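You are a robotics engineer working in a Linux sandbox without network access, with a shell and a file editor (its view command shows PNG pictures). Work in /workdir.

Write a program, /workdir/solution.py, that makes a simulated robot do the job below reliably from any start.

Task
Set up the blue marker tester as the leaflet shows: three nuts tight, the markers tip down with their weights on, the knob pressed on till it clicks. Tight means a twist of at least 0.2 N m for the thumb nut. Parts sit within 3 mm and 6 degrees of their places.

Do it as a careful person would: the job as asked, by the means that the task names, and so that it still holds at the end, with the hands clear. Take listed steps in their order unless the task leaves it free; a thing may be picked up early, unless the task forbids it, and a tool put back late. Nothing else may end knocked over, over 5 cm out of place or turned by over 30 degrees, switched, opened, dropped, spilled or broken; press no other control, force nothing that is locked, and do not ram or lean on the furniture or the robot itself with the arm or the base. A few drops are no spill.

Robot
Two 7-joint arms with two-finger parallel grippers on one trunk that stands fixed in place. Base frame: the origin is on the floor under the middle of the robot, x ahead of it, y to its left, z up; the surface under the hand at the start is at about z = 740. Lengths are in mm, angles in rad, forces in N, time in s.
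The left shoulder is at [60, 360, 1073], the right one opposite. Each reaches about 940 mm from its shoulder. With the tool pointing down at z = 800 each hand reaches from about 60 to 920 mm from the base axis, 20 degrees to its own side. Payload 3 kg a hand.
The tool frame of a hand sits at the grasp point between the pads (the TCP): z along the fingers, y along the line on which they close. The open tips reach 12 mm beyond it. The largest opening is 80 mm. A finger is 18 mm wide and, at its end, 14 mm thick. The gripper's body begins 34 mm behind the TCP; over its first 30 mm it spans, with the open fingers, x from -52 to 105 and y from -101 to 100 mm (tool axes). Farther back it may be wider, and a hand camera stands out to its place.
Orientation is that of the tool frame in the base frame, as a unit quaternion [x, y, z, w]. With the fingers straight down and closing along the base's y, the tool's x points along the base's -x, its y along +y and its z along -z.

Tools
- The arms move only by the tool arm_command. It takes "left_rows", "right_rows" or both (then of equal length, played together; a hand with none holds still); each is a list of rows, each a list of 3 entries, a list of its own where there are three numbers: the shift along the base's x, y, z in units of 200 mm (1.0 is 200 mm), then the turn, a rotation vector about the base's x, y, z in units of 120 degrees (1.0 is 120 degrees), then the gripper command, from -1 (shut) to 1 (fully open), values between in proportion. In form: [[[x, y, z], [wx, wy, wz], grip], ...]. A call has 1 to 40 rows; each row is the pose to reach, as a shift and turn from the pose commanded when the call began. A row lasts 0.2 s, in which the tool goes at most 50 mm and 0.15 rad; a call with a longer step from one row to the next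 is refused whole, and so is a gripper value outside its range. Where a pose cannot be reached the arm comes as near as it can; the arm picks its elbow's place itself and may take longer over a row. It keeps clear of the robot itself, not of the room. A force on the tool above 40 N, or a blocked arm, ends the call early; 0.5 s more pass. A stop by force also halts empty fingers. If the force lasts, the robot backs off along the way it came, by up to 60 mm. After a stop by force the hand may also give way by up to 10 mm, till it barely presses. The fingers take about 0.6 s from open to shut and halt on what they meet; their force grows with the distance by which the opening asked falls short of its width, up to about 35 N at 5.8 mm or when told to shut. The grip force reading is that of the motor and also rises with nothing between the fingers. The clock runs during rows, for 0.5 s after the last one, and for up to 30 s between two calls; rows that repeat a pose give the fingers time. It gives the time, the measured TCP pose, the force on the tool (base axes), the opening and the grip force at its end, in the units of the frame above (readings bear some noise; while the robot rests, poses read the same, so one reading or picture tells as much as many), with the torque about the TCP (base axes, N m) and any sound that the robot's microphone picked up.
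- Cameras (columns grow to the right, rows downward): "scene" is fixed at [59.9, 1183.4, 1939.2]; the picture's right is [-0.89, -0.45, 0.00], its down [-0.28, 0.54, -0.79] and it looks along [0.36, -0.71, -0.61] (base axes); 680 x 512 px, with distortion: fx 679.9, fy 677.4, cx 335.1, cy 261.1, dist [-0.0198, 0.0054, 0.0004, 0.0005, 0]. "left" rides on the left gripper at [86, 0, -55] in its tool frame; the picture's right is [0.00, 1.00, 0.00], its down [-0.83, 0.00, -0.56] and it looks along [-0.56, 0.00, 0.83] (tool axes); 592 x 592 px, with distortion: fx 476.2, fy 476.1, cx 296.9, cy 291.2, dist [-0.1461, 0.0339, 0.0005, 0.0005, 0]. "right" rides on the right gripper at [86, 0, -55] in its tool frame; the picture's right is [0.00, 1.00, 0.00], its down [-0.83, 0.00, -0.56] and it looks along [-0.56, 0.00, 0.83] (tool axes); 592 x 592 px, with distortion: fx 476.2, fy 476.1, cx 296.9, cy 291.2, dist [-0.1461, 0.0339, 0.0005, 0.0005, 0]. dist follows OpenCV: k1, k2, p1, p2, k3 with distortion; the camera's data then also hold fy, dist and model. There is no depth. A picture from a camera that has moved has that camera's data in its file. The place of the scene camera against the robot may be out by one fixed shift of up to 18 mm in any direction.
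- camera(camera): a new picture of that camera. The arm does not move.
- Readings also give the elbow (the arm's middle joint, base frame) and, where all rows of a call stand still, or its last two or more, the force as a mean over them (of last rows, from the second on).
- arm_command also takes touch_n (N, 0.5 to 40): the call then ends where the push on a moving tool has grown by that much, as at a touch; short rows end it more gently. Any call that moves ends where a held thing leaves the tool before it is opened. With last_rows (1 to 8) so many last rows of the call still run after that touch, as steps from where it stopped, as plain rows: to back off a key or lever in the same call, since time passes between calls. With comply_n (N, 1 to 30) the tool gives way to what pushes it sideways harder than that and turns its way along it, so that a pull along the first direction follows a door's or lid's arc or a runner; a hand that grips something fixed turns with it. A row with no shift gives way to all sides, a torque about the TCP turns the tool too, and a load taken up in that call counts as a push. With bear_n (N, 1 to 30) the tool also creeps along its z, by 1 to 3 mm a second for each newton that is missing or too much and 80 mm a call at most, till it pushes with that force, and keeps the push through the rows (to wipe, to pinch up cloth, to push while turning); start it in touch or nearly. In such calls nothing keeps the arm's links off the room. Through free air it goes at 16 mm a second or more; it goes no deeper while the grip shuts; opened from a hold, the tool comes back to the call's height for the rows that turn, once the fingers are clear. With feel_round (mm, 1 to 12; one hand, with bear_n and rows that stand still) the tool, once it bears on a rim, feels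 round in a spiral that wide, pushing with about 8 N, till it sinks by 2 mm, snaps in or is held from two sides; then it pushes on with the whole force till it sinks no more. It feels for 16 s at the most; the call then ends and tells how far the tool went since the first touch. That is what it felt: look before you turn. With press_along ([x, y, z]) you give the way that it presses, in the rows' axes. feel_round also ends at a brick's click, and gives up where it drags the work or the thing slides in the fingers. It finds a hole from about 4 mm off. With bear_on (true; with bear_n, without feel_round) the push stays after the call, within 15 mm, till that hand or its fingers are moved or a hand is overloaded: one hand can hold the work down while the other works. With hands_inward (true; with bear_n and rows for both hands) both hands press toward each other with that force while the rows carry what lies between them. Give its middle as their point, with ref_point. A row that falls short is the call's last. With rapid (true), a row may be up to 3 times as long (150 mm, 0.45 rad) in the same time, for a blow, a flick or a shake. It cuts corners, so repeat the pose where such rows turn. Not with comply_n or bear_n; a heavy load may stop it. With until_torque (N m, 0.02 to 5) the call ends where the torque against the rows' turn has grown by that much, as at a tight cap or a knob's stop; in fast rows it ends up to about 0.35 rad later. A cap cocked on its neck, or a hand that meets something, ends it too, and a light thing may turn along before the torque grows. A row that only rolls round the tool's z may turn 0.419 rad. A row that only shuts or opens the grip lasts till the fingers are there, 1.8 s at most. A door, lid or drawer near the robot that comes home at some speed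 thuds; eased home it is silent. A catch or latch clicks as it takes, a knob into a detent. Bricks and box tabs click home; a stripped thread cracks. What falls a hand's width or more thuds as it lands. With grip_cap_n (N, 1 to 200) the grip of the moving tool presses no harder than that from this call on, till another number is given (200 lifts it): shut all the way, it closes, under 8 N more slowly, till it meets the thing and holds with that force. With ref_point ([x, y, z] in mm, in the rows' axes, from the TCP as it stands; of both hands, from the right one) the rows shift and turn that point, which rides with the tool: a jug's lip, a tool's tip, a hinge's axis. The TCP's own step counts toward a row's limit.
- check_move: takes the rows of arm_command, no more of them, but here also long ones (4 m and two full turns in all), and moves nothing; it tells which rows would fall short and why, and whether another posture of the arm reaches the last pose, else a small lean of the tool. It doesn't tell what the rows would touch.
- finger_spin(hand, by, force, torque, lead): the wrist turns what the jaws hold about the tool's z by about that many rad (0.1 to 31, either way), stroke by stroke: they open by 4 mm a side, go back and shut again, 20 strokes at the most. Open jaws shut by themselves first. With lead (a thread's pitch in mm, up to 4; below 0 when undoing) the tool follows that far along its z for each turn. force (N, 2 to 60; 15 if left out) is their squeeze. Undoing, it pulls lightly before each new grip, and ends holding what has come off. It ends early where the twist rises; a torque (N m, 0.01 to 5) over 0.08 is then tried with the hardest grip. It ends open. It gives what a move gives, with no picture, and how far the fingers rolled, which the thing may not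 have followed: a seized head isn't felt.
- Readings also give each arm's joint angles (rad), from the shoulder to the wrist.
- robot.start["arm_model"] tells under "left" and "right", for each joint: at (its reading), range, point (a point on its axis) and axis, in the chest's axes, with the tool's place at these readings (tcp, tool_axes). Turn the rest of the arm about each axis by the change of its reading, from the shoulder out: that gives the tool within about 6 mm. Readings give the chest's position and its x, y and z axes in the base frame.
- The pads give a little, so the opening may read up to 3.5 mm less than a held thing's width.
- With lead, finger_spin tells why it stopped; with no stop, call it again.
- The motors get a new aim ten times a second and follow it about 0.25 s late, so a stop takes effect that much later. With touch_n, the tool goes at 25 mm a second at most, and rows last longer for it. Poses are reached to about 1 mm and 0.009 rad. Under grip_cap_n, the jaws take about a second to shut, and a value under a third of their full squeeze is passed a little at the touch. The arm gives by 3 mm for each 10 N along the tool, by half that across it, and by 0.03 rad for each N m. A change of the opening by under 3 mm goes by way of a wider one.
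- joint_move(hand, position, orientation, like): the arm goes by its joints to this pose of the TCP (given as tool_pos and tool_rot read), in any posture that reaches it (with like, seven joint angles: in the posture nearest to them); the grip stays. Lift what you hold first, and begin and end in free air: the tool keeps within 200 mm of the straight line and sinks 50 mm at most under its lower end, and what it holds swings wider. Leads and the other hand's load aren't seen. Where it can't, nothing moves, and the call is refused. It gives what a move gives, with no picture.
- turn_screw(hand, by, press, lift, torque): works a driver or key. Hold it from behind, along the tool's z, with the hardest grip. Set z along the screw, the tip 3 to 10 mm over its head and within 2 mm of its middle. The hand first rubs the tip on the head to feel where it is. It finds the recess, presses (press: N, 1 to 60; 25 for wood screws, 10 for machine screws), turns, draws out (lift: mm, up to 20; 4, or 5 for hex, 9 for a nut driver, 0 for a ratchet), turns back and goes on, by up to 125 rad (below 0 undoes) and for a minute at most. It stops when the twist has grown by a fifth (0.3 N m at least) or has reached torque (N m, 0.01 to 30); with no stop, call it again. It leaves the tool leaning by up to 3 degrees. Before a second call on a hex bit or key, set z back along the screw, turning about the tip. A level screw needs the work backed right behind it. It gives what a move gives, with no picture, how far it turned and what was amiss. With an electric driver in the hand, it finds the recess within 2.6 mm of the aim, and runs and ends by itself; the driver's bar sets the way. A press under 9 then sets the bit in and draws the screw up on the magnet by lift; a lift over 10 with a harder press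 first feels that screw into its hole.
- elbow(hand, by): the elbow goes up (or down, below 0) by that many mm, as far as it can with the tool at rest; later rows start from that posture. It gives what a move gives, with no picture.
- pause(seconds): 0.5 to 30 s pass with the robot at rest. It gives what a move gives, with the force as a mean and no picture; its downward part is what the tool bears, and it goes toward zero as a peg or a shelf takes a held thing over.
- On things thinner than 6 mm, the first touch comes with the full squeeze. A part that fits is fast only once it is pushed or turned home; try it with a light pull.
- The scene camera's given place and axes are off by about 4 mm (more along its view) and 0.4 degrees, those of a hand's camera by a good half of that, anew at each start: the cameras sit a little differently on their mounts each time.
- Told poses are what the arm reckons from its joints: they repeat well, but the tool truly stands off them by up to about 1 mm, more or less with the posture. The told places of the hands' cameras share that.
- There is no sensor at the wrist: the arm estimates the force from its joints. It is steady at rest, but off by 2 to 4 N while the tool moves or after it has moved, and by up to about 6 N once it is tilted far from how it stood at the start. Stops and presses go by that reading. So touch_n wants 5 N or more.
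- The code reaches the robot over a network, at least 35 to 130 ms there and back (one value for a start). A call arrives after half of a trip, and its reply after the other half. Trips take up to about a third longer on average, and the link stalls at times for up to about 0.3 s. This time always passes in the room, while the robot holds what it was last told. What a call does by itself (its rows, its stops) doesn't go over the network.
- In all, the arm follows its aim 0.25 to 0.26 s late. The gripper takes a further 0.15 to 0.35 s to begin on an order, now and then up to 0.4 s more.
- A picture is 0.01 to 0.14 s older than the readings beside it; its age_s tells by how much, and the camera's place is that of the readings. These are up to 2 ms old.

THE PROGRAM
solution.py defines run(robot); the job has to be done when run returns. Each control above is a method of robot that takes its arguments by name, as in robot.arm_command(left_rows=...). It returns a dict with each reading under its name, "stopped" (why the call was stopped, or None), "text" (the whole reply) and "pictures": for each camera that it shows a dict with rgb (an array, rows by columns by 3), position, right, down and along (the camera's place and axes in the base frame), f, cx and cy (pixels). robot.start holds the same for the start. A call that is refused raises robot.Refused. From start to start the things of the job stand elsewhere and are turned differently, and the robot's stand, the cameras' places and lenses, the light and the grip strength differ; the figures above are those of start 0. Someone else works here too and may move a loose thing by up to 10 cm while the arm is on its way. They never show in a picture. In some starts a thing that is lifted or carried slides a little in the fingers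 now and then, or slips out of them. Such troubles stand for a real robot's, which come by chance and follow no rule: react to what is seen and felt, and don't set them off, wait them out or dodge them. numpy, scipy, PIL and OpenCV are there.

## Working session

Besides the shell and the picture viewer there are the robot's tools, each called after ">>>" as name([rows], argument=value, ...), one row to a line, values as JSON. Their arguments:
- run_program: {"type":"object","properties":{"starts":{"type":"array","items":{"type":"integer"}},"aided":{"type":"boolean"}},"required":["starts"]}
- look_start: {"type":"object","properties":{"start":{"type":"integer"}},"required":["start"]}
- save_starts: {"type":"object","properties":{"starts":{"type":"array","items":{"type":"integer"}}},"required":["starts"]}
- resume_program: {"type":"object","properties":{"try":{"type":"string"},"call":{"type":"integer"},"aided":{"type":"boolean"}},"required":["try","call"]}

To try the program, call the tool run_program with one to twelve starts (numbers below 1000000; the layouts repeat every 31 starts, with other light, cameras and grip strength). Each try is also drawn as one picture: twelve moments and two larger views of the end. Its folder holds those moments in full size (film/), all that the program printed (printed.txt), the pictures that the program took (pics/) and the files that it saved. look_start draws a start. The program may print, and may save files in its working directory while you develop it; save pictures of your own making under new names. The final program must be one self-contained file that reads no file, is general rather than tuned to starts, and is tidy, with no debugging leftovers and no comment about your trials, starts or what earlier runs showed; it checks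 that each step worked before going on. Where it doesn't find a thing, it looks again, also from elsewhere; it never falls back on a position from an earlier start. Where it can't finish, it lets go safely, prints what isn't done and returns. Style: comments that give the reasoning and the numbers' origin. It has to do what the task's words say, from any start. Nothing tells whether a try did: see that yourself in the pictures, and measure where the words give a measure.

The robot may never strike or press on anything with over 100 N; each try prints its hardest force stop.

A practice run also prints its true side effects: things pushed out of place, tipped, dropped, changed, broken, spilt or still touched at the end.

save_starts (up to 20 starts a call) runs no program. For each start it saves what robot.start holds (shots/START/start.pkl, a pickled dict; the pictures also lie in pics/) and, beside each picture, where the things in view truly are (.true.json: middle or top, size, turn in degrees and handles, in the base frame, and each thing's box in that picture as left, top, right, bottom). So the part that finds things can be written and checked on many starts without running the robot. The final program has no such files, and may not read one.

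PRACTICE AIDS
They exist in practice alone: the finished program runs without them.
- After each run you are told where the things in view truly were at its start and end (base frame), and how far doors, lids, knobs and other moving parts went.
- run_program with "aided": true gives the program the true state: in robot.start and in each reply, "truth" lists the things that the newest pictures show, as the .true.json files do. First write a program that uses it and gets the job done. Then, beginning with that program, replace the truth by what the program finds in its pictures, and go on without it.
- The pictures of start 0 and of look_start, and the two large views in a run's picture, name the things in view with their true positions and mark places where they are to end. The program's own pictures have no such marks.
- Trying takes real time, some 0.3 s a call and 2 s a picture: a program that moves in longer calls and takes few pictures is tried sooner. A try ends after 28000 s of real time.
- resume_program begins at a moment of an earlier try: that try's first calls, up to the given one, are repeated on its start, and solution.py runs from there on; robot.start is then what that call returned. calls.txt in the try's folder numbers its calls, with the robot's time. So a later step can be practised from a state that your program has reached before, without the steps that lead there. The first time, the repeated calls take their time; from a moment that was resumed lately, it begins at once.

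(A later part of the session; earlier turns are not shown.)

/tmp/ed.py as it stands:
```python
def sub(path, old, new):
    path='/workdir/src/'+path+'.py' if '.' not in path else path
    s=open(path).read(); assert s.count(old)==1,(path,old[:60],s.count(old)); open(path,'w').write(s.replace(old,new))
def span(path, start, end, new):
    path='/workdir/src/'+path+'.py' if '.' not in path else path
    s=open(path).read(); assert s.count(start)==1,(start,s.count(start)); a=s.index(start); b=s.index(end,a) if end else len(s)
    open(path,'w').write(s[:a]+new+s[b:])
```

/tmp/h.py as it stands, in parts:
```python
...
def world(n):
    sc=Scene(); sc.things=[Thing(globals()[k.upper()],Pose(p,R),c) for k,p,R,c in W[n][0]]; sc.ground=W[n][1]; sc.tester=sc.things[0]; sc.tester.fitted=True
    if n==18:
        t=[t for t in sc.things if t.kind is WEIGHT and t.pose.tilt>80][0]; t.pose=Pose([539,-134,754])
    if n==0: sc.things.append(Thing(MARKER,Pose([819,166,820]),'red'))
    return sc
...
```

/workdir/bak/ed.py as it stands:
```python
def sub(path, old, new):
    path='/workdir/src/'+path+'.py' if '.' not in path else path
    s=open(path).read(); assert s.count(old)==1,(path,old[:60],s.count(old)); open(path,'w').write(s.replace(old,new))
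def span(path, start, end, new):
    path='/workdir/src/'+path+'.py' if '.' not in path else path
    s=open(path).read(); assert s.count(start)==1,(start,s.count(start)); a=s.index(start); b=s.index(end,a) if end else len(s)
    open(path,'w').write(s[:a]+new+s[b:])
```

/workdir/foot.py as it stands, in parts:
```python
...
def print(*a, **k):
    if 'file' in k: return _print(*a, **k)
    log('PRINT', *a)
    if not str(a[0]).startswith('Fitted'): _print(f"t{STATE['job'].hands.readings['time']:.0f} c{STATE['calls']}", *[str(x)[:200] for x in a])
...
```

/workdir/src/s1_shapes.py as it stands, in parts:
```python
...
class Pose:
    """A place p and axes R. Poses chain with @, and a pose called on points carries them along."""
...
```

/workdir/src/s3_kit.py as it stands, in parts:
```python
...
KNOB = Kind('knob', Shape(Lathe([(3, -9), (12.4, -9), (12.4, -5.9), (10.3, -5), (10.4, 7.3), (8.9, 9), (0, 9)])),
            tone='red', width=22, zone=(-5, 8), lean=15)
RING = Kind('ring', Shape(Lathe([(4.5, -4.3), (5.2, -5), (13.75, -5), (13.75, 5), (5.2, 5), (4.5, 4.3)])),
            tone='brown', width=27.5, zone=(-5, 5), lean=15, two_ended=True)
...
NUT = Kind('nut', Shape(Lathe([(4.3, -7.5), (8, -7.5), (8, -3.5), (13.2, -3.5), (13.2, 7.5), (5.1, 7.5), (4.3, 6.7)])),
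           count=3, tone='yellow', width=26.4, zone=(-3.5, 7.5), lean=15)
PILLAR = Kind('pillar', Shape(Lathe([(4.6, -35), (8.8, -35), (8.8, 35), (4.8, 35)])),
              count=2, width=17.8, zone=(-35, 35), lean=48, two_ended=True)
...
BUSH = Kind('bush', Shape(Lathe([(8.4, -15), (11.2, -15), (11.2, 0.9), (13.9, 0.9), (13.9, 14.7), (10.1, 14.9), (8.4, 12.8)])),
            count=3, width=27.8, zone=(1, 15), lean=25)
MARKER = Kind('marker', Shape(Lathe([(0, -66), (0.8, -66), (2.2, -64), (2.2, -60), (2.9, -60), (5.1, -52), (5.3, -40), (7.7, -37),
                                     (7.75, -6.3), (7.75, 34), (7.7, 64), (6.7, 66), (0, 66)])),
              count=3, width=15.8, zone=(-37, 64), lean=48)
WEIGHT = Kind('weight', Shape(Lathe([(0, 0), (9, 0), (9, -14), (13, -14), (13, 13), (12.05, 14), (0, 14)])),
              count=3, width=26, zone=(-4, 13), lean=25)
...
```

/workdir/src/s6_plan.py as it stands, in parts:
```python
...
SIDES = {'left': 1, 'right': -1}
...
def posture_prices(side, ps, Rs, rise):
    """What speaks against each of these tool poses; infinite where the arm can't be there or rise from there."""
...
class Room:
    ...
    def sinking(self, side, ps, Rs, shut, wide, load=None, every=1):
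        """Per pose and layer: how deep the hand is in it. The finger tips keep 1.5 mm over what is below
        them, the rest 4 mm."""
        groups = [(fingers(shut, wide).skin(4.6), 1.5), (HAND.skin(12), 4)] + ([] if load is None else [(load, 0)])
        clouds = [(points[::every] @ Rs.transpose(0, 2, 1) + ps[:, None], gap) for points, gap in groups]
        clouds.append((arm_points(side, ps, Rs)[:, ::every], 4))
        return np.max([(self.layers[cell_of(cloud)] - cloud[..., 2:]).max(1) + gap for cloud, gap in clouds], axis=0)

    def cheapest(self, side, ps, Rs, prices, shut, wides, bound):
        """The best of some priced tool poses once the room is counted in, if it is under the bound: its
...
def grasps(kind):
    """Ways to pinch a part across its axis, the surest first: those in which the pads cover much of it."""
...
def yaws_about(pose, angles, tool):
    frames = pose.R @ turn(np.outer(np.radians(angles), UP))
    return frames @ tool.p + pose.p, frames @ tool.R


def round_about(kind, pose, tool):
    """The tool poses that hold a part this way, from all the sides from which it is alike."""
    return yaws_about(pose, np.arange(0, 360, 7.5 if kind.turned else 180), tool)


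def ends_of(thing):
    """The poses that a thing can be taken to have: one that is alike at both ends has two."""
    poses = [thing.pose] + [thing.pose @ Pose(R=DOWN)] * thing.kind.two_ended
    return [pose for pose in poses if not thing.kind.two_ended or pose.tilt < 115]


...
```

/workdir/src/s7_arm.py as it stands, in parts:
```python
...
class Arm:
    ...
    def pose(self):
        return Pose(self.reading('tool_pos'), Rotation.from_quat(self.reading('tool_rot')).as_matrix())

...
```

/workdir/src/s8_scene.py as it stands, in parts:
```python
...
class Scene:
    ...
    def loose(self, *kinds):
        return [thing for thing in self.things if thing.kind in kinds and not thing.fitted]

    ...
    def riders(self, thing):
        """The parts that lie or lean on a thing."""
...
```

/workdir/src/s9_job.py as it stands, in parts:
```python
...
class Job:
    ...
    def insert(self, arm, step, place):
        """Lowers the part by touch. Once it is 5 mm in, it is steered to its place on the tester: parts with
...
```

```bash
cd /workdir && export OMP_NUM_THREADS=1 && cat > /tmp/d1.py <<'EOF'
import sys; sys.path.insert(0,'/tmp')
from h import *
for n,kind,at in ((24,WEIGHT,(510,160)),(30,WEIGHT,(539,-69)),(3,BUSH,(513,-124)),(6,NUT,(578,157)),(10,WEIGHT,(502,-317))):
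    sc=world(n); t=min(sc.loose(kind),key=lambda t:np.linalg.norm(t.pose.p[:2]-at))
    print(n,t.pose.p,t.pose.axis,'riders',[(r.kind.name,r.pose.p) for r in sc.riders(t)], [(o.kind.name,o.pose.p.round()) for o in sc.things if o is not t and np.linalg.norm(o.pose.p-t.pose.p)<90])
    room=sc.room(t)
    for g in grasps(kind):
        if abs(g.pitch) in (47,90) :
            out=[]
            for side in SIDES:
                ps,Rs=round_about(kind,t.pose,g.tool); pp=posture_prices(side,ps,Rs,60)
                out.append((pp.min().round(1), room.cheapest(side,ps,Rs,pp,kind.width,kind.width+np.array([14,7]),99)[0]))
            print('  ',g.pitch,g.tool.p,round(g.price,1),out)
EOF
python /tmp/d1.py 2>&1 | sed 's/np.float64//g' | cut -c1-200
```

```text
24 [509.55 160.37 753.  ] [-1.  -0.1  0. ] riders [] [('bush', array([532., 238., 755.])), ('nut', array([455., 120., 748.])), ('bush', array([508.,  88., 755.]))]
   47 [0.   0.   2.57] 0.0 [((4.3), 99), ((4.5), 99)]
   47 [0.   0.   5.07] 0.0 [((4.3), 99), ((4.5), 99)]
   47 [0.   0.   7.57] 0.0 [((4.3), 99), ((4.5), 99)]
   90 [0.  0.  4.5] 0.0 [((0.4), 99), ((0.7), 99)]
   -47 [0.   0.   2.57] 0.0 [((4.9), 99), ((4.5), 99)]
   -47 [0.   0.   5.07] 0.0 [((4.9), 99), ((4.5), 99)]
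   -47 [0.   0.   7.57] 0.0 [((4.9), 99), ((4.5), 99)]
   -90 [0.  0.  4.5] 0.0 [((1.1), 99), ((0.7), 99)]
   90 [1.  0.  4.5] 0.1 [((0.4), 99), ((0.7), 99)]
   -90 [-1.   0.   4.5] 0.1 [((1.1), 99), ((0.7), 99)]
   47 [ 0.    0.   -1.43] 0.2 [((4.3), 99), ((4.5), 99)]
   -47 [ 0.    0.   -1.43] 0.2 [((4.9), 99), ((4.5), 99)]
   47 [ 0.    0.   11.57] 0.3 [((4.3), 99), ((4.5), 99)]
   90 [0.  0.  0.5] 0.3 [((0.4), 99), ((0.7), 99)]
   90 [0.  0.  8.5] 0.3 [((0.4), 99), ((0.7), 99)]
   -47 [ 0.    0.   11.57] 0.3 [((4.9), 99), ((4.5), 99)]
   -90 [0.  0.  0.5] 0.3 [((1.1), 99), ((0.7), 99)]
   -90 [0.  0.  8.5] 0.3 [((1.1), 99), ((0.7), 99)]
   47 [3.91 0.   5.07] 0.4 [((4.3), 99), ((4.5), 99)]
   47 [3.91 0.   7.57] 0.4 [((4.3), 99), ((4.5), 99)]
   -47 [-3.91  0.    5.07] 0.4 [((4.9), 99), ((4.5), 99)]
   -47 [-3.91  0.    7.57] 0.4 [((4.9), 99), ((4.5), 99)]
   90 [1.  0.  0.5] 0.4 [((0.4), 99), ((0.7), 99)]
   90 [1.  0.  8.5] 0.4 [((0.4), 99), ((0.7), 99)]
   -90 [-1.   0.   0.5] 0.4 [((1.1), 99), ((0.7), 99)]
   -90 [-1.   0.   8.5] 0.4 [((1.1), 99), ((0.7), 99)]
   47 [3.91 0.   2.57] 0.4 [((4.3), 99), ((4.5), 99)]
   -47 [-3.91  0.    2.57] 0.4 [((4.9), 99), ((4.5), 99)]
   47 [ 3.91  0.   11.57] 0.9 [((4.3), 99), ((4.5), 99)]
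   -47 [-3.91  0.   11.57] 0.9 [((4.9), 99), ((4.5), 99)]
   47 [ 3.91  0.   -1.43] 1.4 [((4.3), 99), ((4.5), 99)]
   -47 [-3.91  0.   -1.43] 1.4 [((4.9), 99), ((4.5), 99)]
   47 [ 0.    0.   15.57] 1.5 [((4.3), 99), ((4.5), 99)]
   -47 [ 0.    0.   15.57] 1.5 [((4.8), 99), ((4.5), 99)]
   47 [ 3.91  0.   15.57] 2.3 [((4.3), 99), ((4.5), 99)]
   -47 [-3.91  0.   15.57] 2.3 [((4.8), 99), ((4.5), 99)]
   47 [ 0.    0.   18.77] 2.8 [((4.3), 99), ((4.5), 99)]
   -47 [ 0.    0.   18.77] 2.8 [((4.8), 99), ((4.5), 99)]
   47 [ 3.91  0.   18.77] 3.9 [((4.3), 99), ((4.5), 99)]
   -47 [-3.91  0.   18.77] 3.9 [((4.8), 99), ((4.5), 99)]
30 [538.96 -68.83 753.  ] [-0.09 -1.   -0.  ] riders [] [('bush', array([474., -97., 755.])), ('nut', array([ 537., -102.,  747.]))]
   47 [0.   0.   2.57] 0.0 [((inf), 99), ((4.1), 99)]
   47 [0.   0.   5.07] 0.0 [((inf), 99), ((4.1), 99)]
   47 [0.   0.   7.57] 0.0 [((inf), 99), ((4.1), 99)]
   90 [0.  0.  4.5] 0.0 [((inf), 99), ((0.3), 99)]
   -47 [0.   0.   2.57] 0.0 [((4.1), 99), ((inf), 99)]
   -47 [0.   0.   5.07] 0.0 [((4.1), 99), ((inf), 99)]
   -47 [0.   0.   7.57] 0.0 [((4.1), 99), ((inf), 99)]
   -90 [0.  0.  4.5] 0.0 [((0.3), 99), ((inf), 99)]
   90 [1.  0.  4.5] 0.1 [((inf), 99), ((0.3), 99)]
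   -90 [-1.   0.   4.5] 0.1 [((0.3), 99), ((inf), 99)]
   47 [ 0.    0.   -1.43] 0.2 [((inf), 99), ((4.1), 99)]
   -47 [ 0.    0.   -1.43] 0.2 [((4.1), 99), ((inf), 99)]
   47 [ 0.    0.   11.57] 0.3 [((inf), 99), ((4.1), 99)]
   90 [0.  0.  0.5] 0.3 [((inf), 99), ((0.3), 99)]
   90 [0.  0.  8.5] 0.3 [((inf), 99), ((0.3), 99)]
   -47 [ 0.    0.   11.57] 0.3 [((4.1), 99), ((inf), 99)]
   -90 [0.  0.  0.5] 0.3 [((0.3), 99), ((inf), 99)]
   -90 [0.  0.  8.5] 0.3 [((0.3), 99), ((inf), 99)]
   47 [3.91 0.   5.07] 0.4 [((inf), 99), ((4.1), 99)]
   47 [3.91 0.   7.57] 0.4 [((inf), 99), ((4.1), 99)]
   -47 [-3.91  0.    5.07] 0.4 [((4.1), 99), ((inf), 99)]
   -47 [-3.91  0.    7.57] 0.4 [((4.1), 99), ((inf), 99)]
   90 [1.  0.  0.5] 0.4 [((inf), 99), ((0.3), 99)]
   90 [1.  0.  8.5] 0.4 [((inf), 99), ((0.3), 99)]
   -90 [-1.   0.   0.5] 0.4 [((0.3), 99), ((inf), 99)]
   -90 [-1.   0.   8.5] 0.4 [((0.3), 99), ((inf), 99)]
   47 [3.91 0.   2.57] 0.4 [((inf), 99), ((4.1), 99)]
   -47 [-3.91  0.    2.57] 0.4 [((4.1), 99), ((inf), 99)]
   47 [ 3.91  0.   11.57] 0.9 [((inf), 99), ((4.1), 99)]
   -47 [-3.91  0.   11.57] 0.9 [((4.1), 99), ((inf), 99)]
   47 [ 3.91  0.   -1.43] 1.4 [((inf), 99), ((4.1), 99)]
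   -47 [-3.91  0.   -1.43] 1.4 [((4.1), 99), ((inf), 99)]
   47 [ 0.    0.   15.57] 1.5 [((inf), 99), ((4.1), 99)]
   -47 [ 0.    0.   15.57] 1.5 [((4.1), 99), ((inf), 99)]
   47 [ 3.91  0.   15.57] 2.3 [((inf), 99), ((4.1), 99)]
   -47 [-3.91  0.   15.57] 2.3 [((4.1), 99), ((inf), 99)]
   47 [ 0.    0.   18.77] 2.8 [((inf), 99), ((4.1), 99)]
   -47 [ 0.    0.   18.77] 2.8 [((4.1), 99), ((inf), 99)]
   47 [ 3.91  0.   18.77] 3.9 [((inf), 99), ((4.1), 99)]
   -47 [-3.91  0.   18.77] 3.9 [((4.1), 99), ((inf), 99)]
3 [ 512.9  -123.85  753.9 ] [-0.99 -0.12  0.  ] riders [] [('bar', array([ 567., -105.,  745.])), ('knob', array([479., -43., 749.]))]
   47 [0.   0.   4.07] 0.0 [((4.6), 99), ((4.1), 99)]
   47 [0.   0.   6.57] 0.0 [((4.6), 99), ((4.1), 99)]
   47 [ 0.    0.   10.57] 0.0 [((4.6), 99), ((4.1), 99)]
   90 [0. 0. 8.] 0.0 [((0.8), 99), ((0.2), 99)]
   -47 [0.   0.   4.07] 0.0 [((4.2), 99), ((5.1), 99)]
   -47 [0.   0.   6.57] 0.0 [((4.2), 99), ((5.1), 99)]
   -47 [ 0.    0.   10.57] 0.0 [((4.2), 99), ((5.1), 99)]
   -90 [0. 0. 8.] 0.0 [((0.4), 99), ((1.3), 99)]
   90 [0.1 0.  8. ] 0.0 [((0.8), 99), ((0.2), 99)]
   -90 [-0.1  0.   8. ] 0.0 [((0.4), 99), ((1.3), 99)]
   47 [3.01 0.   6.57] 0.3 [((4.6), 99), ((4.1), 99)]
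   47 [ 3.01  0.   10.57] 0.3 [((4.6), 99), ((4.1), 99)]
   -47 [-3.01  0.    6.57] 0.3 [((4.2), 99), ((5.1), 99)]
   -47 [-3.01  0.   10.57] 0.3 [((4.2), 99), ((5.1), 99)]
   47 [ 0.    0.   14.57] 0.3 [((4.6), 99), ((4.1), 99)]
   -47 [ 0.    0.   14.57] 0.3 [((4.2), 99), ((5.1), 99)]
   47 [0.   0.   1.57] 0.5 [((4.6), 99), ((4.1), 99)]
   90 [0. 0. 4.] 0.5 [((0.8), 99), ((0.2), 99)]
   90 [ 0.  0. 12.] 0.5 [((0.8), 99), ((0.2), 99)]
   -47 [0.   0.   1.57] 0.5 [((4.2), 99), ((5.1), 99)]
   -90 [0. 0. 4.] 0.5 [((0.4), 99), ((1.3), 99)]
   -90 [ 0.  0. 12.] 0.5 [((0.4), 99), ((1.3), 99)]
   90 [0.1 0.  4. ] 0.5 [((0.8), 99), ((0.2), 99)]
   90 [ 0.1  0.  12. ] 0.5 [((0.8), 99), ((0.2), 99)]
   -90 [-0.1  0.   4. ] 0.5 [((0.4), 99), ((1.3), 99)]
   -90 [-0.1  0.  12. ] 0.5 [((0.4), 99), ((1.3), 99)]
   47 [3.01 0.   4.07] 0.6 [((4.6), 99), ((4.1), 99)]
   47 [ 3.01  0.   14.57] 0.6 [((4.6), 99), ((4.1), 99)]
   -47 [-3.01  0.    4.07] 0.6 [((4.2), 99), ((5.1), 99)]
   -47 [-3.01  0.   14.57] 0.6 [((4.2), 99), ((5.1), 99)]
   47 [ 0.    0.   17.77] 1.3 [((4.6), 99), ((4.1), 99)]
   -47 [ 0.    0.   17.77] 1.3 [((4.2), 99), ((5.1), 99)]
   47 [3.01 0.   1.57] 1.4 [((4.6), 99), ((4.1), 99)]
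   -47 [-3.01  0.    1.57] 1.4 [((4.2), 99), ((5.1), 99)]
   47 [ 3.01  0.   17.77] 1.8 [((4.6), 99), ((4.1), 99)]
   -47 [-3.01  0.   17.77] 1.8 [((4.2), 99), ((5.1), 99)]
   47 [ 0.    0.   -2.43] 1.9 [((4.6), 99), ((4.1), 99)]
   -47 [ 0.    0.   -2.43] 1.9 [((4.2), 99), ((5.1), 99)]
   47 [ 3.01  0.   -2.43] 3.1 [((4.6), 99), ((4.1), 99)]
   -47 [-3.01  0.   -2.43] 3.1 [((4.2), 99), ((5.1), 99)]
6 [578.45 156.84 753.2 ] [-1.    0.06  0.  ] riders [] [('weight', array([531.,  98., 754.]))]
   47 [0.   0.   5.07] 0.0 [((4.3), 99), ((4.6), 99)]
   90 [0. 0. 2.] 0.0 [((0.4), 99), ((0.8), 99)]
   -47 [0.   0.   5.07] 0.0 [((5.4), 99), ((4.6), 99)]
   -90 [0. 0. 2.] 0.0 [((1.6), 99), ((0.7), 99)]
   90 [0.8 0.  2. ] 0.1 [((0.4), 99), ((0.8), 99)]
   -90 [-0.8  0.   2. ] 0.1 [((1.6), 99), ((0.7), 99)]
   47 [0.   0.   9.07] 0.2 [((4.3), 99), ((4.6), 99)]
   90 [ 0.  0. -2.] 0.2 [((0.4), 99), ((0.8), 99)]
   90 [0. 0. 6.] 0.2 [((0.4), 99), ((0.9), 99)]
   -47 [0.   0.   9.07] 0.2 [((5.4), 99), ((4.6), 99)]
   -90 [ 0.  0. -2.] 0.2 [((1.6), 99), ((0.7), 99)]
   -90 [0. 0. 6.] 0.2 [((1.6), 99), ((0.7), 99)]
   90 [ 0.8  0.  -2. ] 0.2 [((0.4), 99), ((0.8), 99)]
   90 [0.8 0.  6. ] 0.2 [((0.4), 99), ((0.9), 99)]
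   -90 [-0.8  0.  -2. ] 0.2 [((1.6), 99), ((0.7), 99)]
   -90 [-0.8  0.   6. ] 0.2 [((1.6), 99), ((0.7), 99)]
   47 [3.71 0.   5.07] 0.4 [((4.3), 99), ((4.6), 99)]
   -47 [-3.71  0.    5.07] 0.4 [((5.4), 99), ((4.6), 99)]
   47 [3.71 0.   9.07] 0.8 [((4.3), 99), ((4.6), 99)]
   -47 [-3.71  0.    9.07] 0.8 [((5.4), 99), ((4.6), 99)]
   47 [ 0.    0.   11.57] 1.1 [((4.3), 99), ((4.7), 99)]
   -47 [ 0.    0.   11.57] 1.1 [((5.4), 99), ((4.5), 99)]
   47 [ 3.71  0.   11.57] 1.9 [((4.3), 99), ((4.7), 99)]
   -47 [-3.71  0.   11.57] 1.9 [((5.4), 99), ((4.5), 99)]
   47 [ 0.    0.   14.07] 2.4 [((4.3), 99), ((4.7), 99)]
   -47 [ 0.    0.   14.07] 2.4 [((5.4), 99), ((4.5), 99)]
10 [ 502.42 -316.6   753.  ] [-0.73 -0.68  0.  ] riders [] [('bar', array([ 517., -242.,  745.]))]
   47 [0.   0.   2.57] 0.0 [((inf), 99), ((4.0), 99)]
   47 [0.   0.   5.07] 0.0 [((inf), 99), ((4.0), 99)]
   47 [0.   0.   7.57] 0.0 [((inf), 99), ((4.0), 99)]
   90 [0.  0.  4.5] 0.0 [((inf), 99), ((0.2), 99)]
   -47 [0.   0.   2.57] 0.0 [((9.0), 99), ((inf), 99)]
   -47 [0.   0.   5.07] 0.0 [((9.1), 99), ((inf), 99)]
   -47 [0.   0.   7.57] 0.0 [((9.2), 99), ((inf), 99)]
   -90 [0.  0.  4.5] 0.0 [((1.2), 99), ((inf), 99)]
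   90 [1.  0.  4.5] 0.1 [((inf), 99), ((0.2), 99)]
   -90 [-1.   0.   4.5] 0.1 [((1.2), 99), ((inf), 99)]
   47 [ 0.    0.   -1.43] 0.2 [((inf), 99), ((4.0), 99)]
   -47 [ 0.    0.   -1.43] 0.2 [((8.9), 99), ((inf), 99)]
   47 [ 0.    0.   11.57] 0.3 [((inf), 99), ((4.0), 99)]
   90 [0.  0.  0.5] 0.3 [((inf), 99), ((0.2), 99)]
   90 [0.  0.  8.5] 0.3 [((inf), 99), ((0.2), 99)]
   -47 [ 0.    0.   11.57] 0.3 [((9.3), 99), ((inf), 99)]
   -90 [0.  0.  0.5] 0.3 [((1.2), 99), ((inf), 99)]
   -90 [0.  0.  8.5] 0.3 [((1.2), 99), ((inf), 99)]
   47 [3.91 0.   5.07] 0.4 [((inf), 99), ((4.0), 99)]
   47 [3.91 0.   7.57] 0.4 [((inf), 99), ((4.0), 99)]
   -47 [-3.91  0.    5.07] 0.4 [((8.9), 99), ((inf), 99)]
   -47 [-3.91  0.    7.57] 0.4 [((8.9), 99), ((inf), 99)]
   90 [1.  0.  0.5] 0.4 [((inf), 99), ((0.2), 99)]
   90 [1.  0.  8.5] 0.4 [((inf), 99), ((0.2), 99)]
   -90 [-1.   0.   0.5] 0.4 [((1.2), 99), ((inf), 99)]
   -90 [-1.   0.   8.5] 0.4 [((1.2), 99), ((inf), 99)]
   47 [3.91 0.   2.57] 0.4 [((inf), 99), ((4.0), 99)]
   -47 [-3.91  0.    2.57] 0.4 [((8.8), 99), ((inf), 99)]
   47 [ 3.91  0.   11.57] 0.9 [((inf), 99), ((4.0), 99)]
   -47 [-3.91  0.   11.57] 0.9 [((9.0), 99), ((inf), 99)]
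   47 [ 3.91  0.   -1.43] 1.4 [((inf), 99), ((4.0), 99)]
   -47 [-3.91  0.   -1.43] 1.4 [((8.8), 99), ((inf), 99)]
   47 [ 0.    0.   15.57] 1.5 [((inf), 99), ((4.0), 99)]
   -47 [ 0.    0.   15.57] 1.5 [((9.4), 99), ((inf), 99)]
   47 [ 3.91  0.   15.57] 2.3 [((inf), 99), ((4.0), 99)]
   -47 [-3.91  0.   15.57] 2.3 [((9.2), 99), ((inf), 99)]
   47 [ 0.    0.   18.77] 2.8 [((inf), 99), ((4.0), 99)]
   -47 [ 0.    0.   18.77] 2.8 [((9.6), 99), ((inf), 99)]
   47 [ 3.91  0.   18.77] 3.9 [((inf), 99), ((4.0), 99)]
   -47 [-3.91  0.   18.77] 3.9 [((9.3), 99), ((inf), 99)]
```

```bash
cd /workdir && export OMP_NUM_THREADS=1 && cat > /tmp/e1.py <<'EOF'
import sys; sys.path.insert(0,'/tmp')
from ed import *
span('s6_plan', "def round_about(", "def ends_of(", '''def round_about(kind, pose, tool):
    """The tool poses that hold a part this way, from all the sides from which it is alike. If it lies, one of
    them has both fingers at the same height."""
    above = np.degrees(np.arctan2(pose.R[2, 1], pose.R[2, 0])) if kind.turned and 4 < pose.tilt < 176 else 0
    return yaws_about(pose, above + np.arange(0, 360, 7.5 if kind.turned else 180), tool)


''')
EOF
python /tmp/e1.py; time timeout 560 python /tmp/h.py 3 6 10 14 16 24 30 25
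```

```text
3: Rnut:r-31/6 Rbar:l0/10 |31s| (l90/0) (l225/0) (r225/0) Rbush:l-42/12 Rbush:l90/20 Rbush:r-42/11 49s
10: |16s| (r90/0) (r225/0) (r225/0) Rbush:l0/0 Rweight:l-6/1 Rweight:r90/20 Rweight:l-47/13 33s
6: Rring:l-31/10 Rbar:l0/2 |54s| (r90/0) (r112/6) Rnut:l90/21 Rnut:r-47/13 (r225/0) Rweight:r0/0 Rbush:r-42/15 Rweight:r37/9 101s
14: Rbar:r0/14 |24s| (r90/0) (r225/0) Rnut:l0/0 (r225/0) Rmarker:l-55/14 Rmarker:l-55/13 Rbush:l31/18 Rmarker:l-90/11 Rmarker:l-90/21 Rmarker:l-90/31 Rmarker:l-90/41 Rmarker:l-90/51 Rmarker:l-90/61 Rmarker:l-90/71 Rmarker:l-90/81 Rmarker:l-90/91 [X marker [488. -72. 748.] T90] FAIL the black marker marker:r-47/16 Rweight:r-108/28 Rweight:r-42/11 80s
16: Rweight:l-42/14 Rbar:r0/2 Rweight:r3/3 |30s| Rpillar:l-10/3 Rmarker:r-55/29 [X ring [839.  79. 745.] T0] FAIL the thrust ring (r90/0) (r225/0) Rnut:l0/0 (r225/0) Rbush:l0/1 Rmarker:l90/12 marker:l-42/13 74s
24: Rbar:r6/7 |13s| (l90/0) (l225/0) (r225/0) Rweight:r-42/12 21s
25: Rbush:r0/0 Rbush:r-31/5 Rbar:r0/2 [X nut [897.  80. 748.] T0] [X weight [ 863. -303.  753.] T90] |21s| Rring:l-6/3 (r90/0) (r225/0) [X nut [897.  80. 748.] T0] FAIL the right nut (r225/0) Rweight:l6/0 [X weight [ 863. -303.  753.] T90] FAIL the right weight 33s
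30: [X knob [ 771. -324.  749.] T0] [X ring [ 801. -123.  748.] T167] |24s| [X knob [ 771. -324.  749.] T0] FAIL the knob [X ring [ 801. -123.  748.] T167] FAIL the thrust ring (r90/0) (r225/0) (r225/0) Rweight:l-90/20 Rweight:l-42/11 42s
real	3m37.513s
user	7m10.820s
sys	0m0.151s
```

```bash
cd /workdir && cat /tmp/maps.py
```

```text
import sys; sys.path.insert(0,'/workdir')
from dev import *
W=pickle.load(open('/workdir/worlds.pkl','rb'))
def draw(things,ground,label='',x0=420,x1=1020,y0=-520,y1=480,s=0.66):
    h=Relief(ground,things).heights-TABLE
    im=cv2.applyColorMap(np.clip(np.sqrt(h/160)*255,0,255).astype(np.uint8),cv2.COLORMAP_TURBO)[...,::-1].copy(); im[h<0.5]=40
    for side in SIDES:
        d=np.linalg.norm(CELLS-shoulder(side)[:2],axis=-1); im[np.abs(d-798)<1.2]=(160,160,160)
    a,b=cell_of([x0,y0]),cell_of([x1,y1])
    im=cv2.resize(im[a[0]:b[0],a[1]:b[1]][::-1,::-1],None,fx=2*s,fy=2*s,interpolation=cv2.INTER_NEAREST).copy()
    cv2.putText(im,label,(3,16),0,0.6,(255,255,255),2); return im
if __name__=='__main__':
    grid([draw([Thing(globals()[k.upper()],Pose(p,R),c) for k,p,R,c in W[n][0]],W[n][1],str(n)) for n in map(int,sys.argv[1:])],2,'v/a.png')
```

```bash
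cd /workdir && export OMP_NUM_THREADS=1 && python /tmp/maps.py 30 16 14 25 7 15
```

```text
(no output)
```

View /workdir/v/a.png

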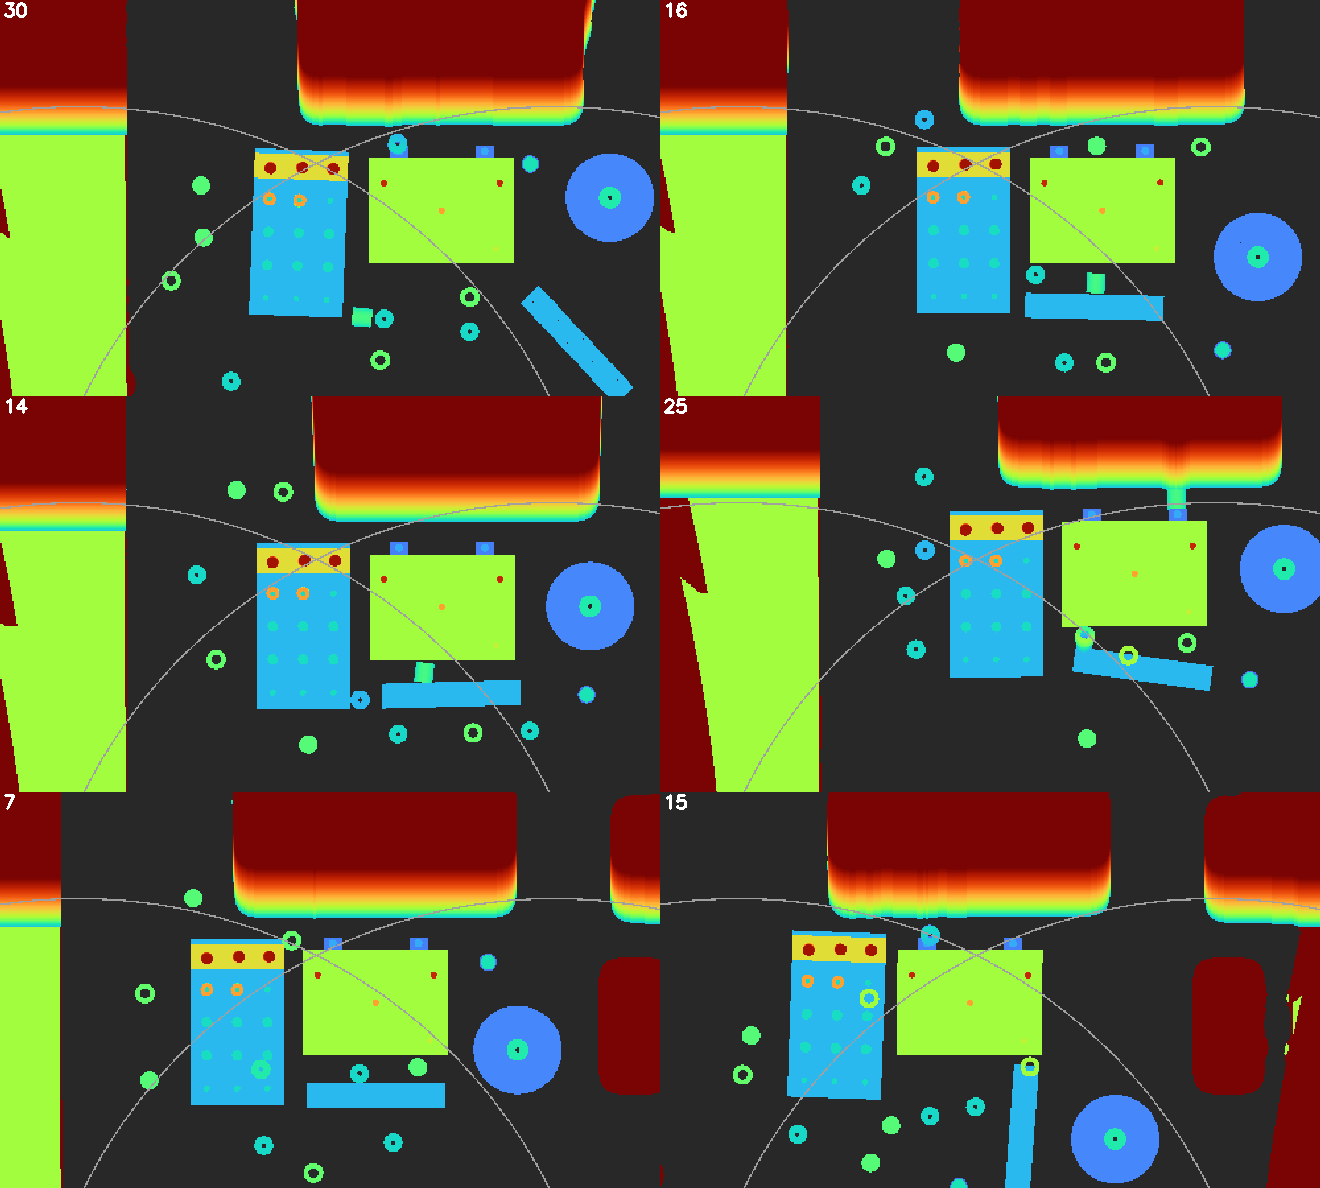

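```bash
cd /workdir && export OMP_NUM_THREADS=1 && cat > /tmp/d1.py <<'EOF'
import sys; sys.path.insert(0,'/tmp')
from h import *
def why(n,kind,at,gone=()):
    sc=world(n); t=min(sc.loose(kind),key=lambda t:np.linalg.norm(t.pose.p[:2]-at))
    print(n,kind.name,t.pose.p,t.pose.axis,'riders',[(r.kind.name,r.pose.p) for r in sc.riders(t)])
    room=sc.room(t,*sc.loose(*gone)); res=[]
    for g in grasps(kind):
      for part in ends_of(t):
        for side in SIDES:
            ps,Rs=round_about(kind,part,g.tool); pp=posture_prices(side,ps,Rs,60); ok=np.isfinite(pp)
            if ok.any():
                sk=room.sinking(side,ps[ok],Rs[ok],kind.width,kind.width+7,every=3); i=np.argmin(np.maximum(sk[:,1],0)+0.1*pp[ok])
                P=Pose(ps[ok][i],Rs[ok][i]); res.append((round(float(max(sk[i,1],0)+0.1*pp[ok][i]),1),side,g.pitch,g.tool.p[2].round(1).item(),sk[i].round(1).tolist(),round(P.yaw+180),round(180-P.tilt)))
    for r in sorted(res)[:4]: print('   ',*r)
if __name__=='__main__':
    why(30,KNOB,(771,-324)); why(30,RING,(801,-123)); why(15,RING,(803,70)); why(16,RING,(839,79),(MARKER,PILLAR)); why(7,BUSH,(795,38),(MARKER,PILLAR)); why(29,NUT,(888,103),(MARKER,PILLAR))
EOF
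python /tmp/d1.py 2>&1 | cut -c1-200
```

```text
30 knob [ 771.23 -323.83  749.  ] [-0. -0.  1.] riders []
    15.8 right -31 12.7 [14.3, 15.6, 23.8, 36.1] 60 31
    17.0 right -31 10.2 [1.7, 16.8, 21.1, 32.6] 52 31
    18.3 right -31 10.2 [16.8, 18.1, 26.3, 38.6] 60 31
    19.5 right -31 7.7 [4.2, 19.3, 23.6, 35.1] 52 31
30 ring [ 801.27 -122.75  748.25] [-0.22  0.07 -0.97] riders []
    10.6 right -15 10.7 [6.1, 10.6, 45.0, 53.1] 343 2
    13.5 right -10 10.2 [9.3, 13.4, 46.9, 47.9] 343 3
    14.5 right -15 6.7 [10.0, 14.5, 48.9, 56.9] 343 2
    17.4 right -10 6.2 [13.2, 17.3, 32.4, 51.8] 343 3
15 ring [802.6   70.34 748.32] [-0.21 -0.06  0.97] riders []
    31.5 left 10 10.2 [20.6, 31.3, 93.4, 94.5] 204 23
    31.7 right 10 10.2 [20.6, 31.3, 93.4, 94.5] 204 23
    32.6 left 20 11.2 [32.3, 32.3, 90.0, 98.9] 213 33
    32.8 left 25 11.5 [32.4, 32.4, 62.3, 101.8] 213 38
16 ring [838.55  78.86 745.  ] [ 0. -0.  1.] riders []
    0.1 left -20 11.2 [-1.8, -1.8, 11.3, 22.7] 352 20
    0.1 left -15 10.7 [-2.6, -2.6, 15.3, 17.6] 352 15
    1.4 left -15 6.7 [1.4, 1.4, 19.3, 21.6] 352 15
    2.3 left -20 7.2 [2.2, 2.2, 15.3, 26.7] 352 20
7 bush [794.52  37.53 755.  ] [ 0. -0.  1.] riders []
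    16.4 left -25 17.7 [16.2, 16.2, 78.1, 87.1] 330 25
    17.9 left -42 17.9 [17.5, 17.6, 21.7, 61.7] 308 42
    19.6 left -25 14.5 [19.4, 19.4, 81.3, 90.3] 330 25
    21.1 left -42 14.7 [20.7, 20.8, 24.9, 64.9] 308 42
29 nut [888.09 102.68 747.5 ] [0. 0. 1.] riders []
    8.1 left -31 11.7 [7.8, 7.8, 7.8, 37.5] 360 31
    10.6 left -31 9.2 [10.3, 10.3, 10.3, 40.0] 360 31
    10.8 left -31 14.2 [10.5, 10.5, 35.0, 35.0] 7 31
    13.3 left -31 11.7 [13.0, 13.0, 37.5, 37.5] 7 31
```

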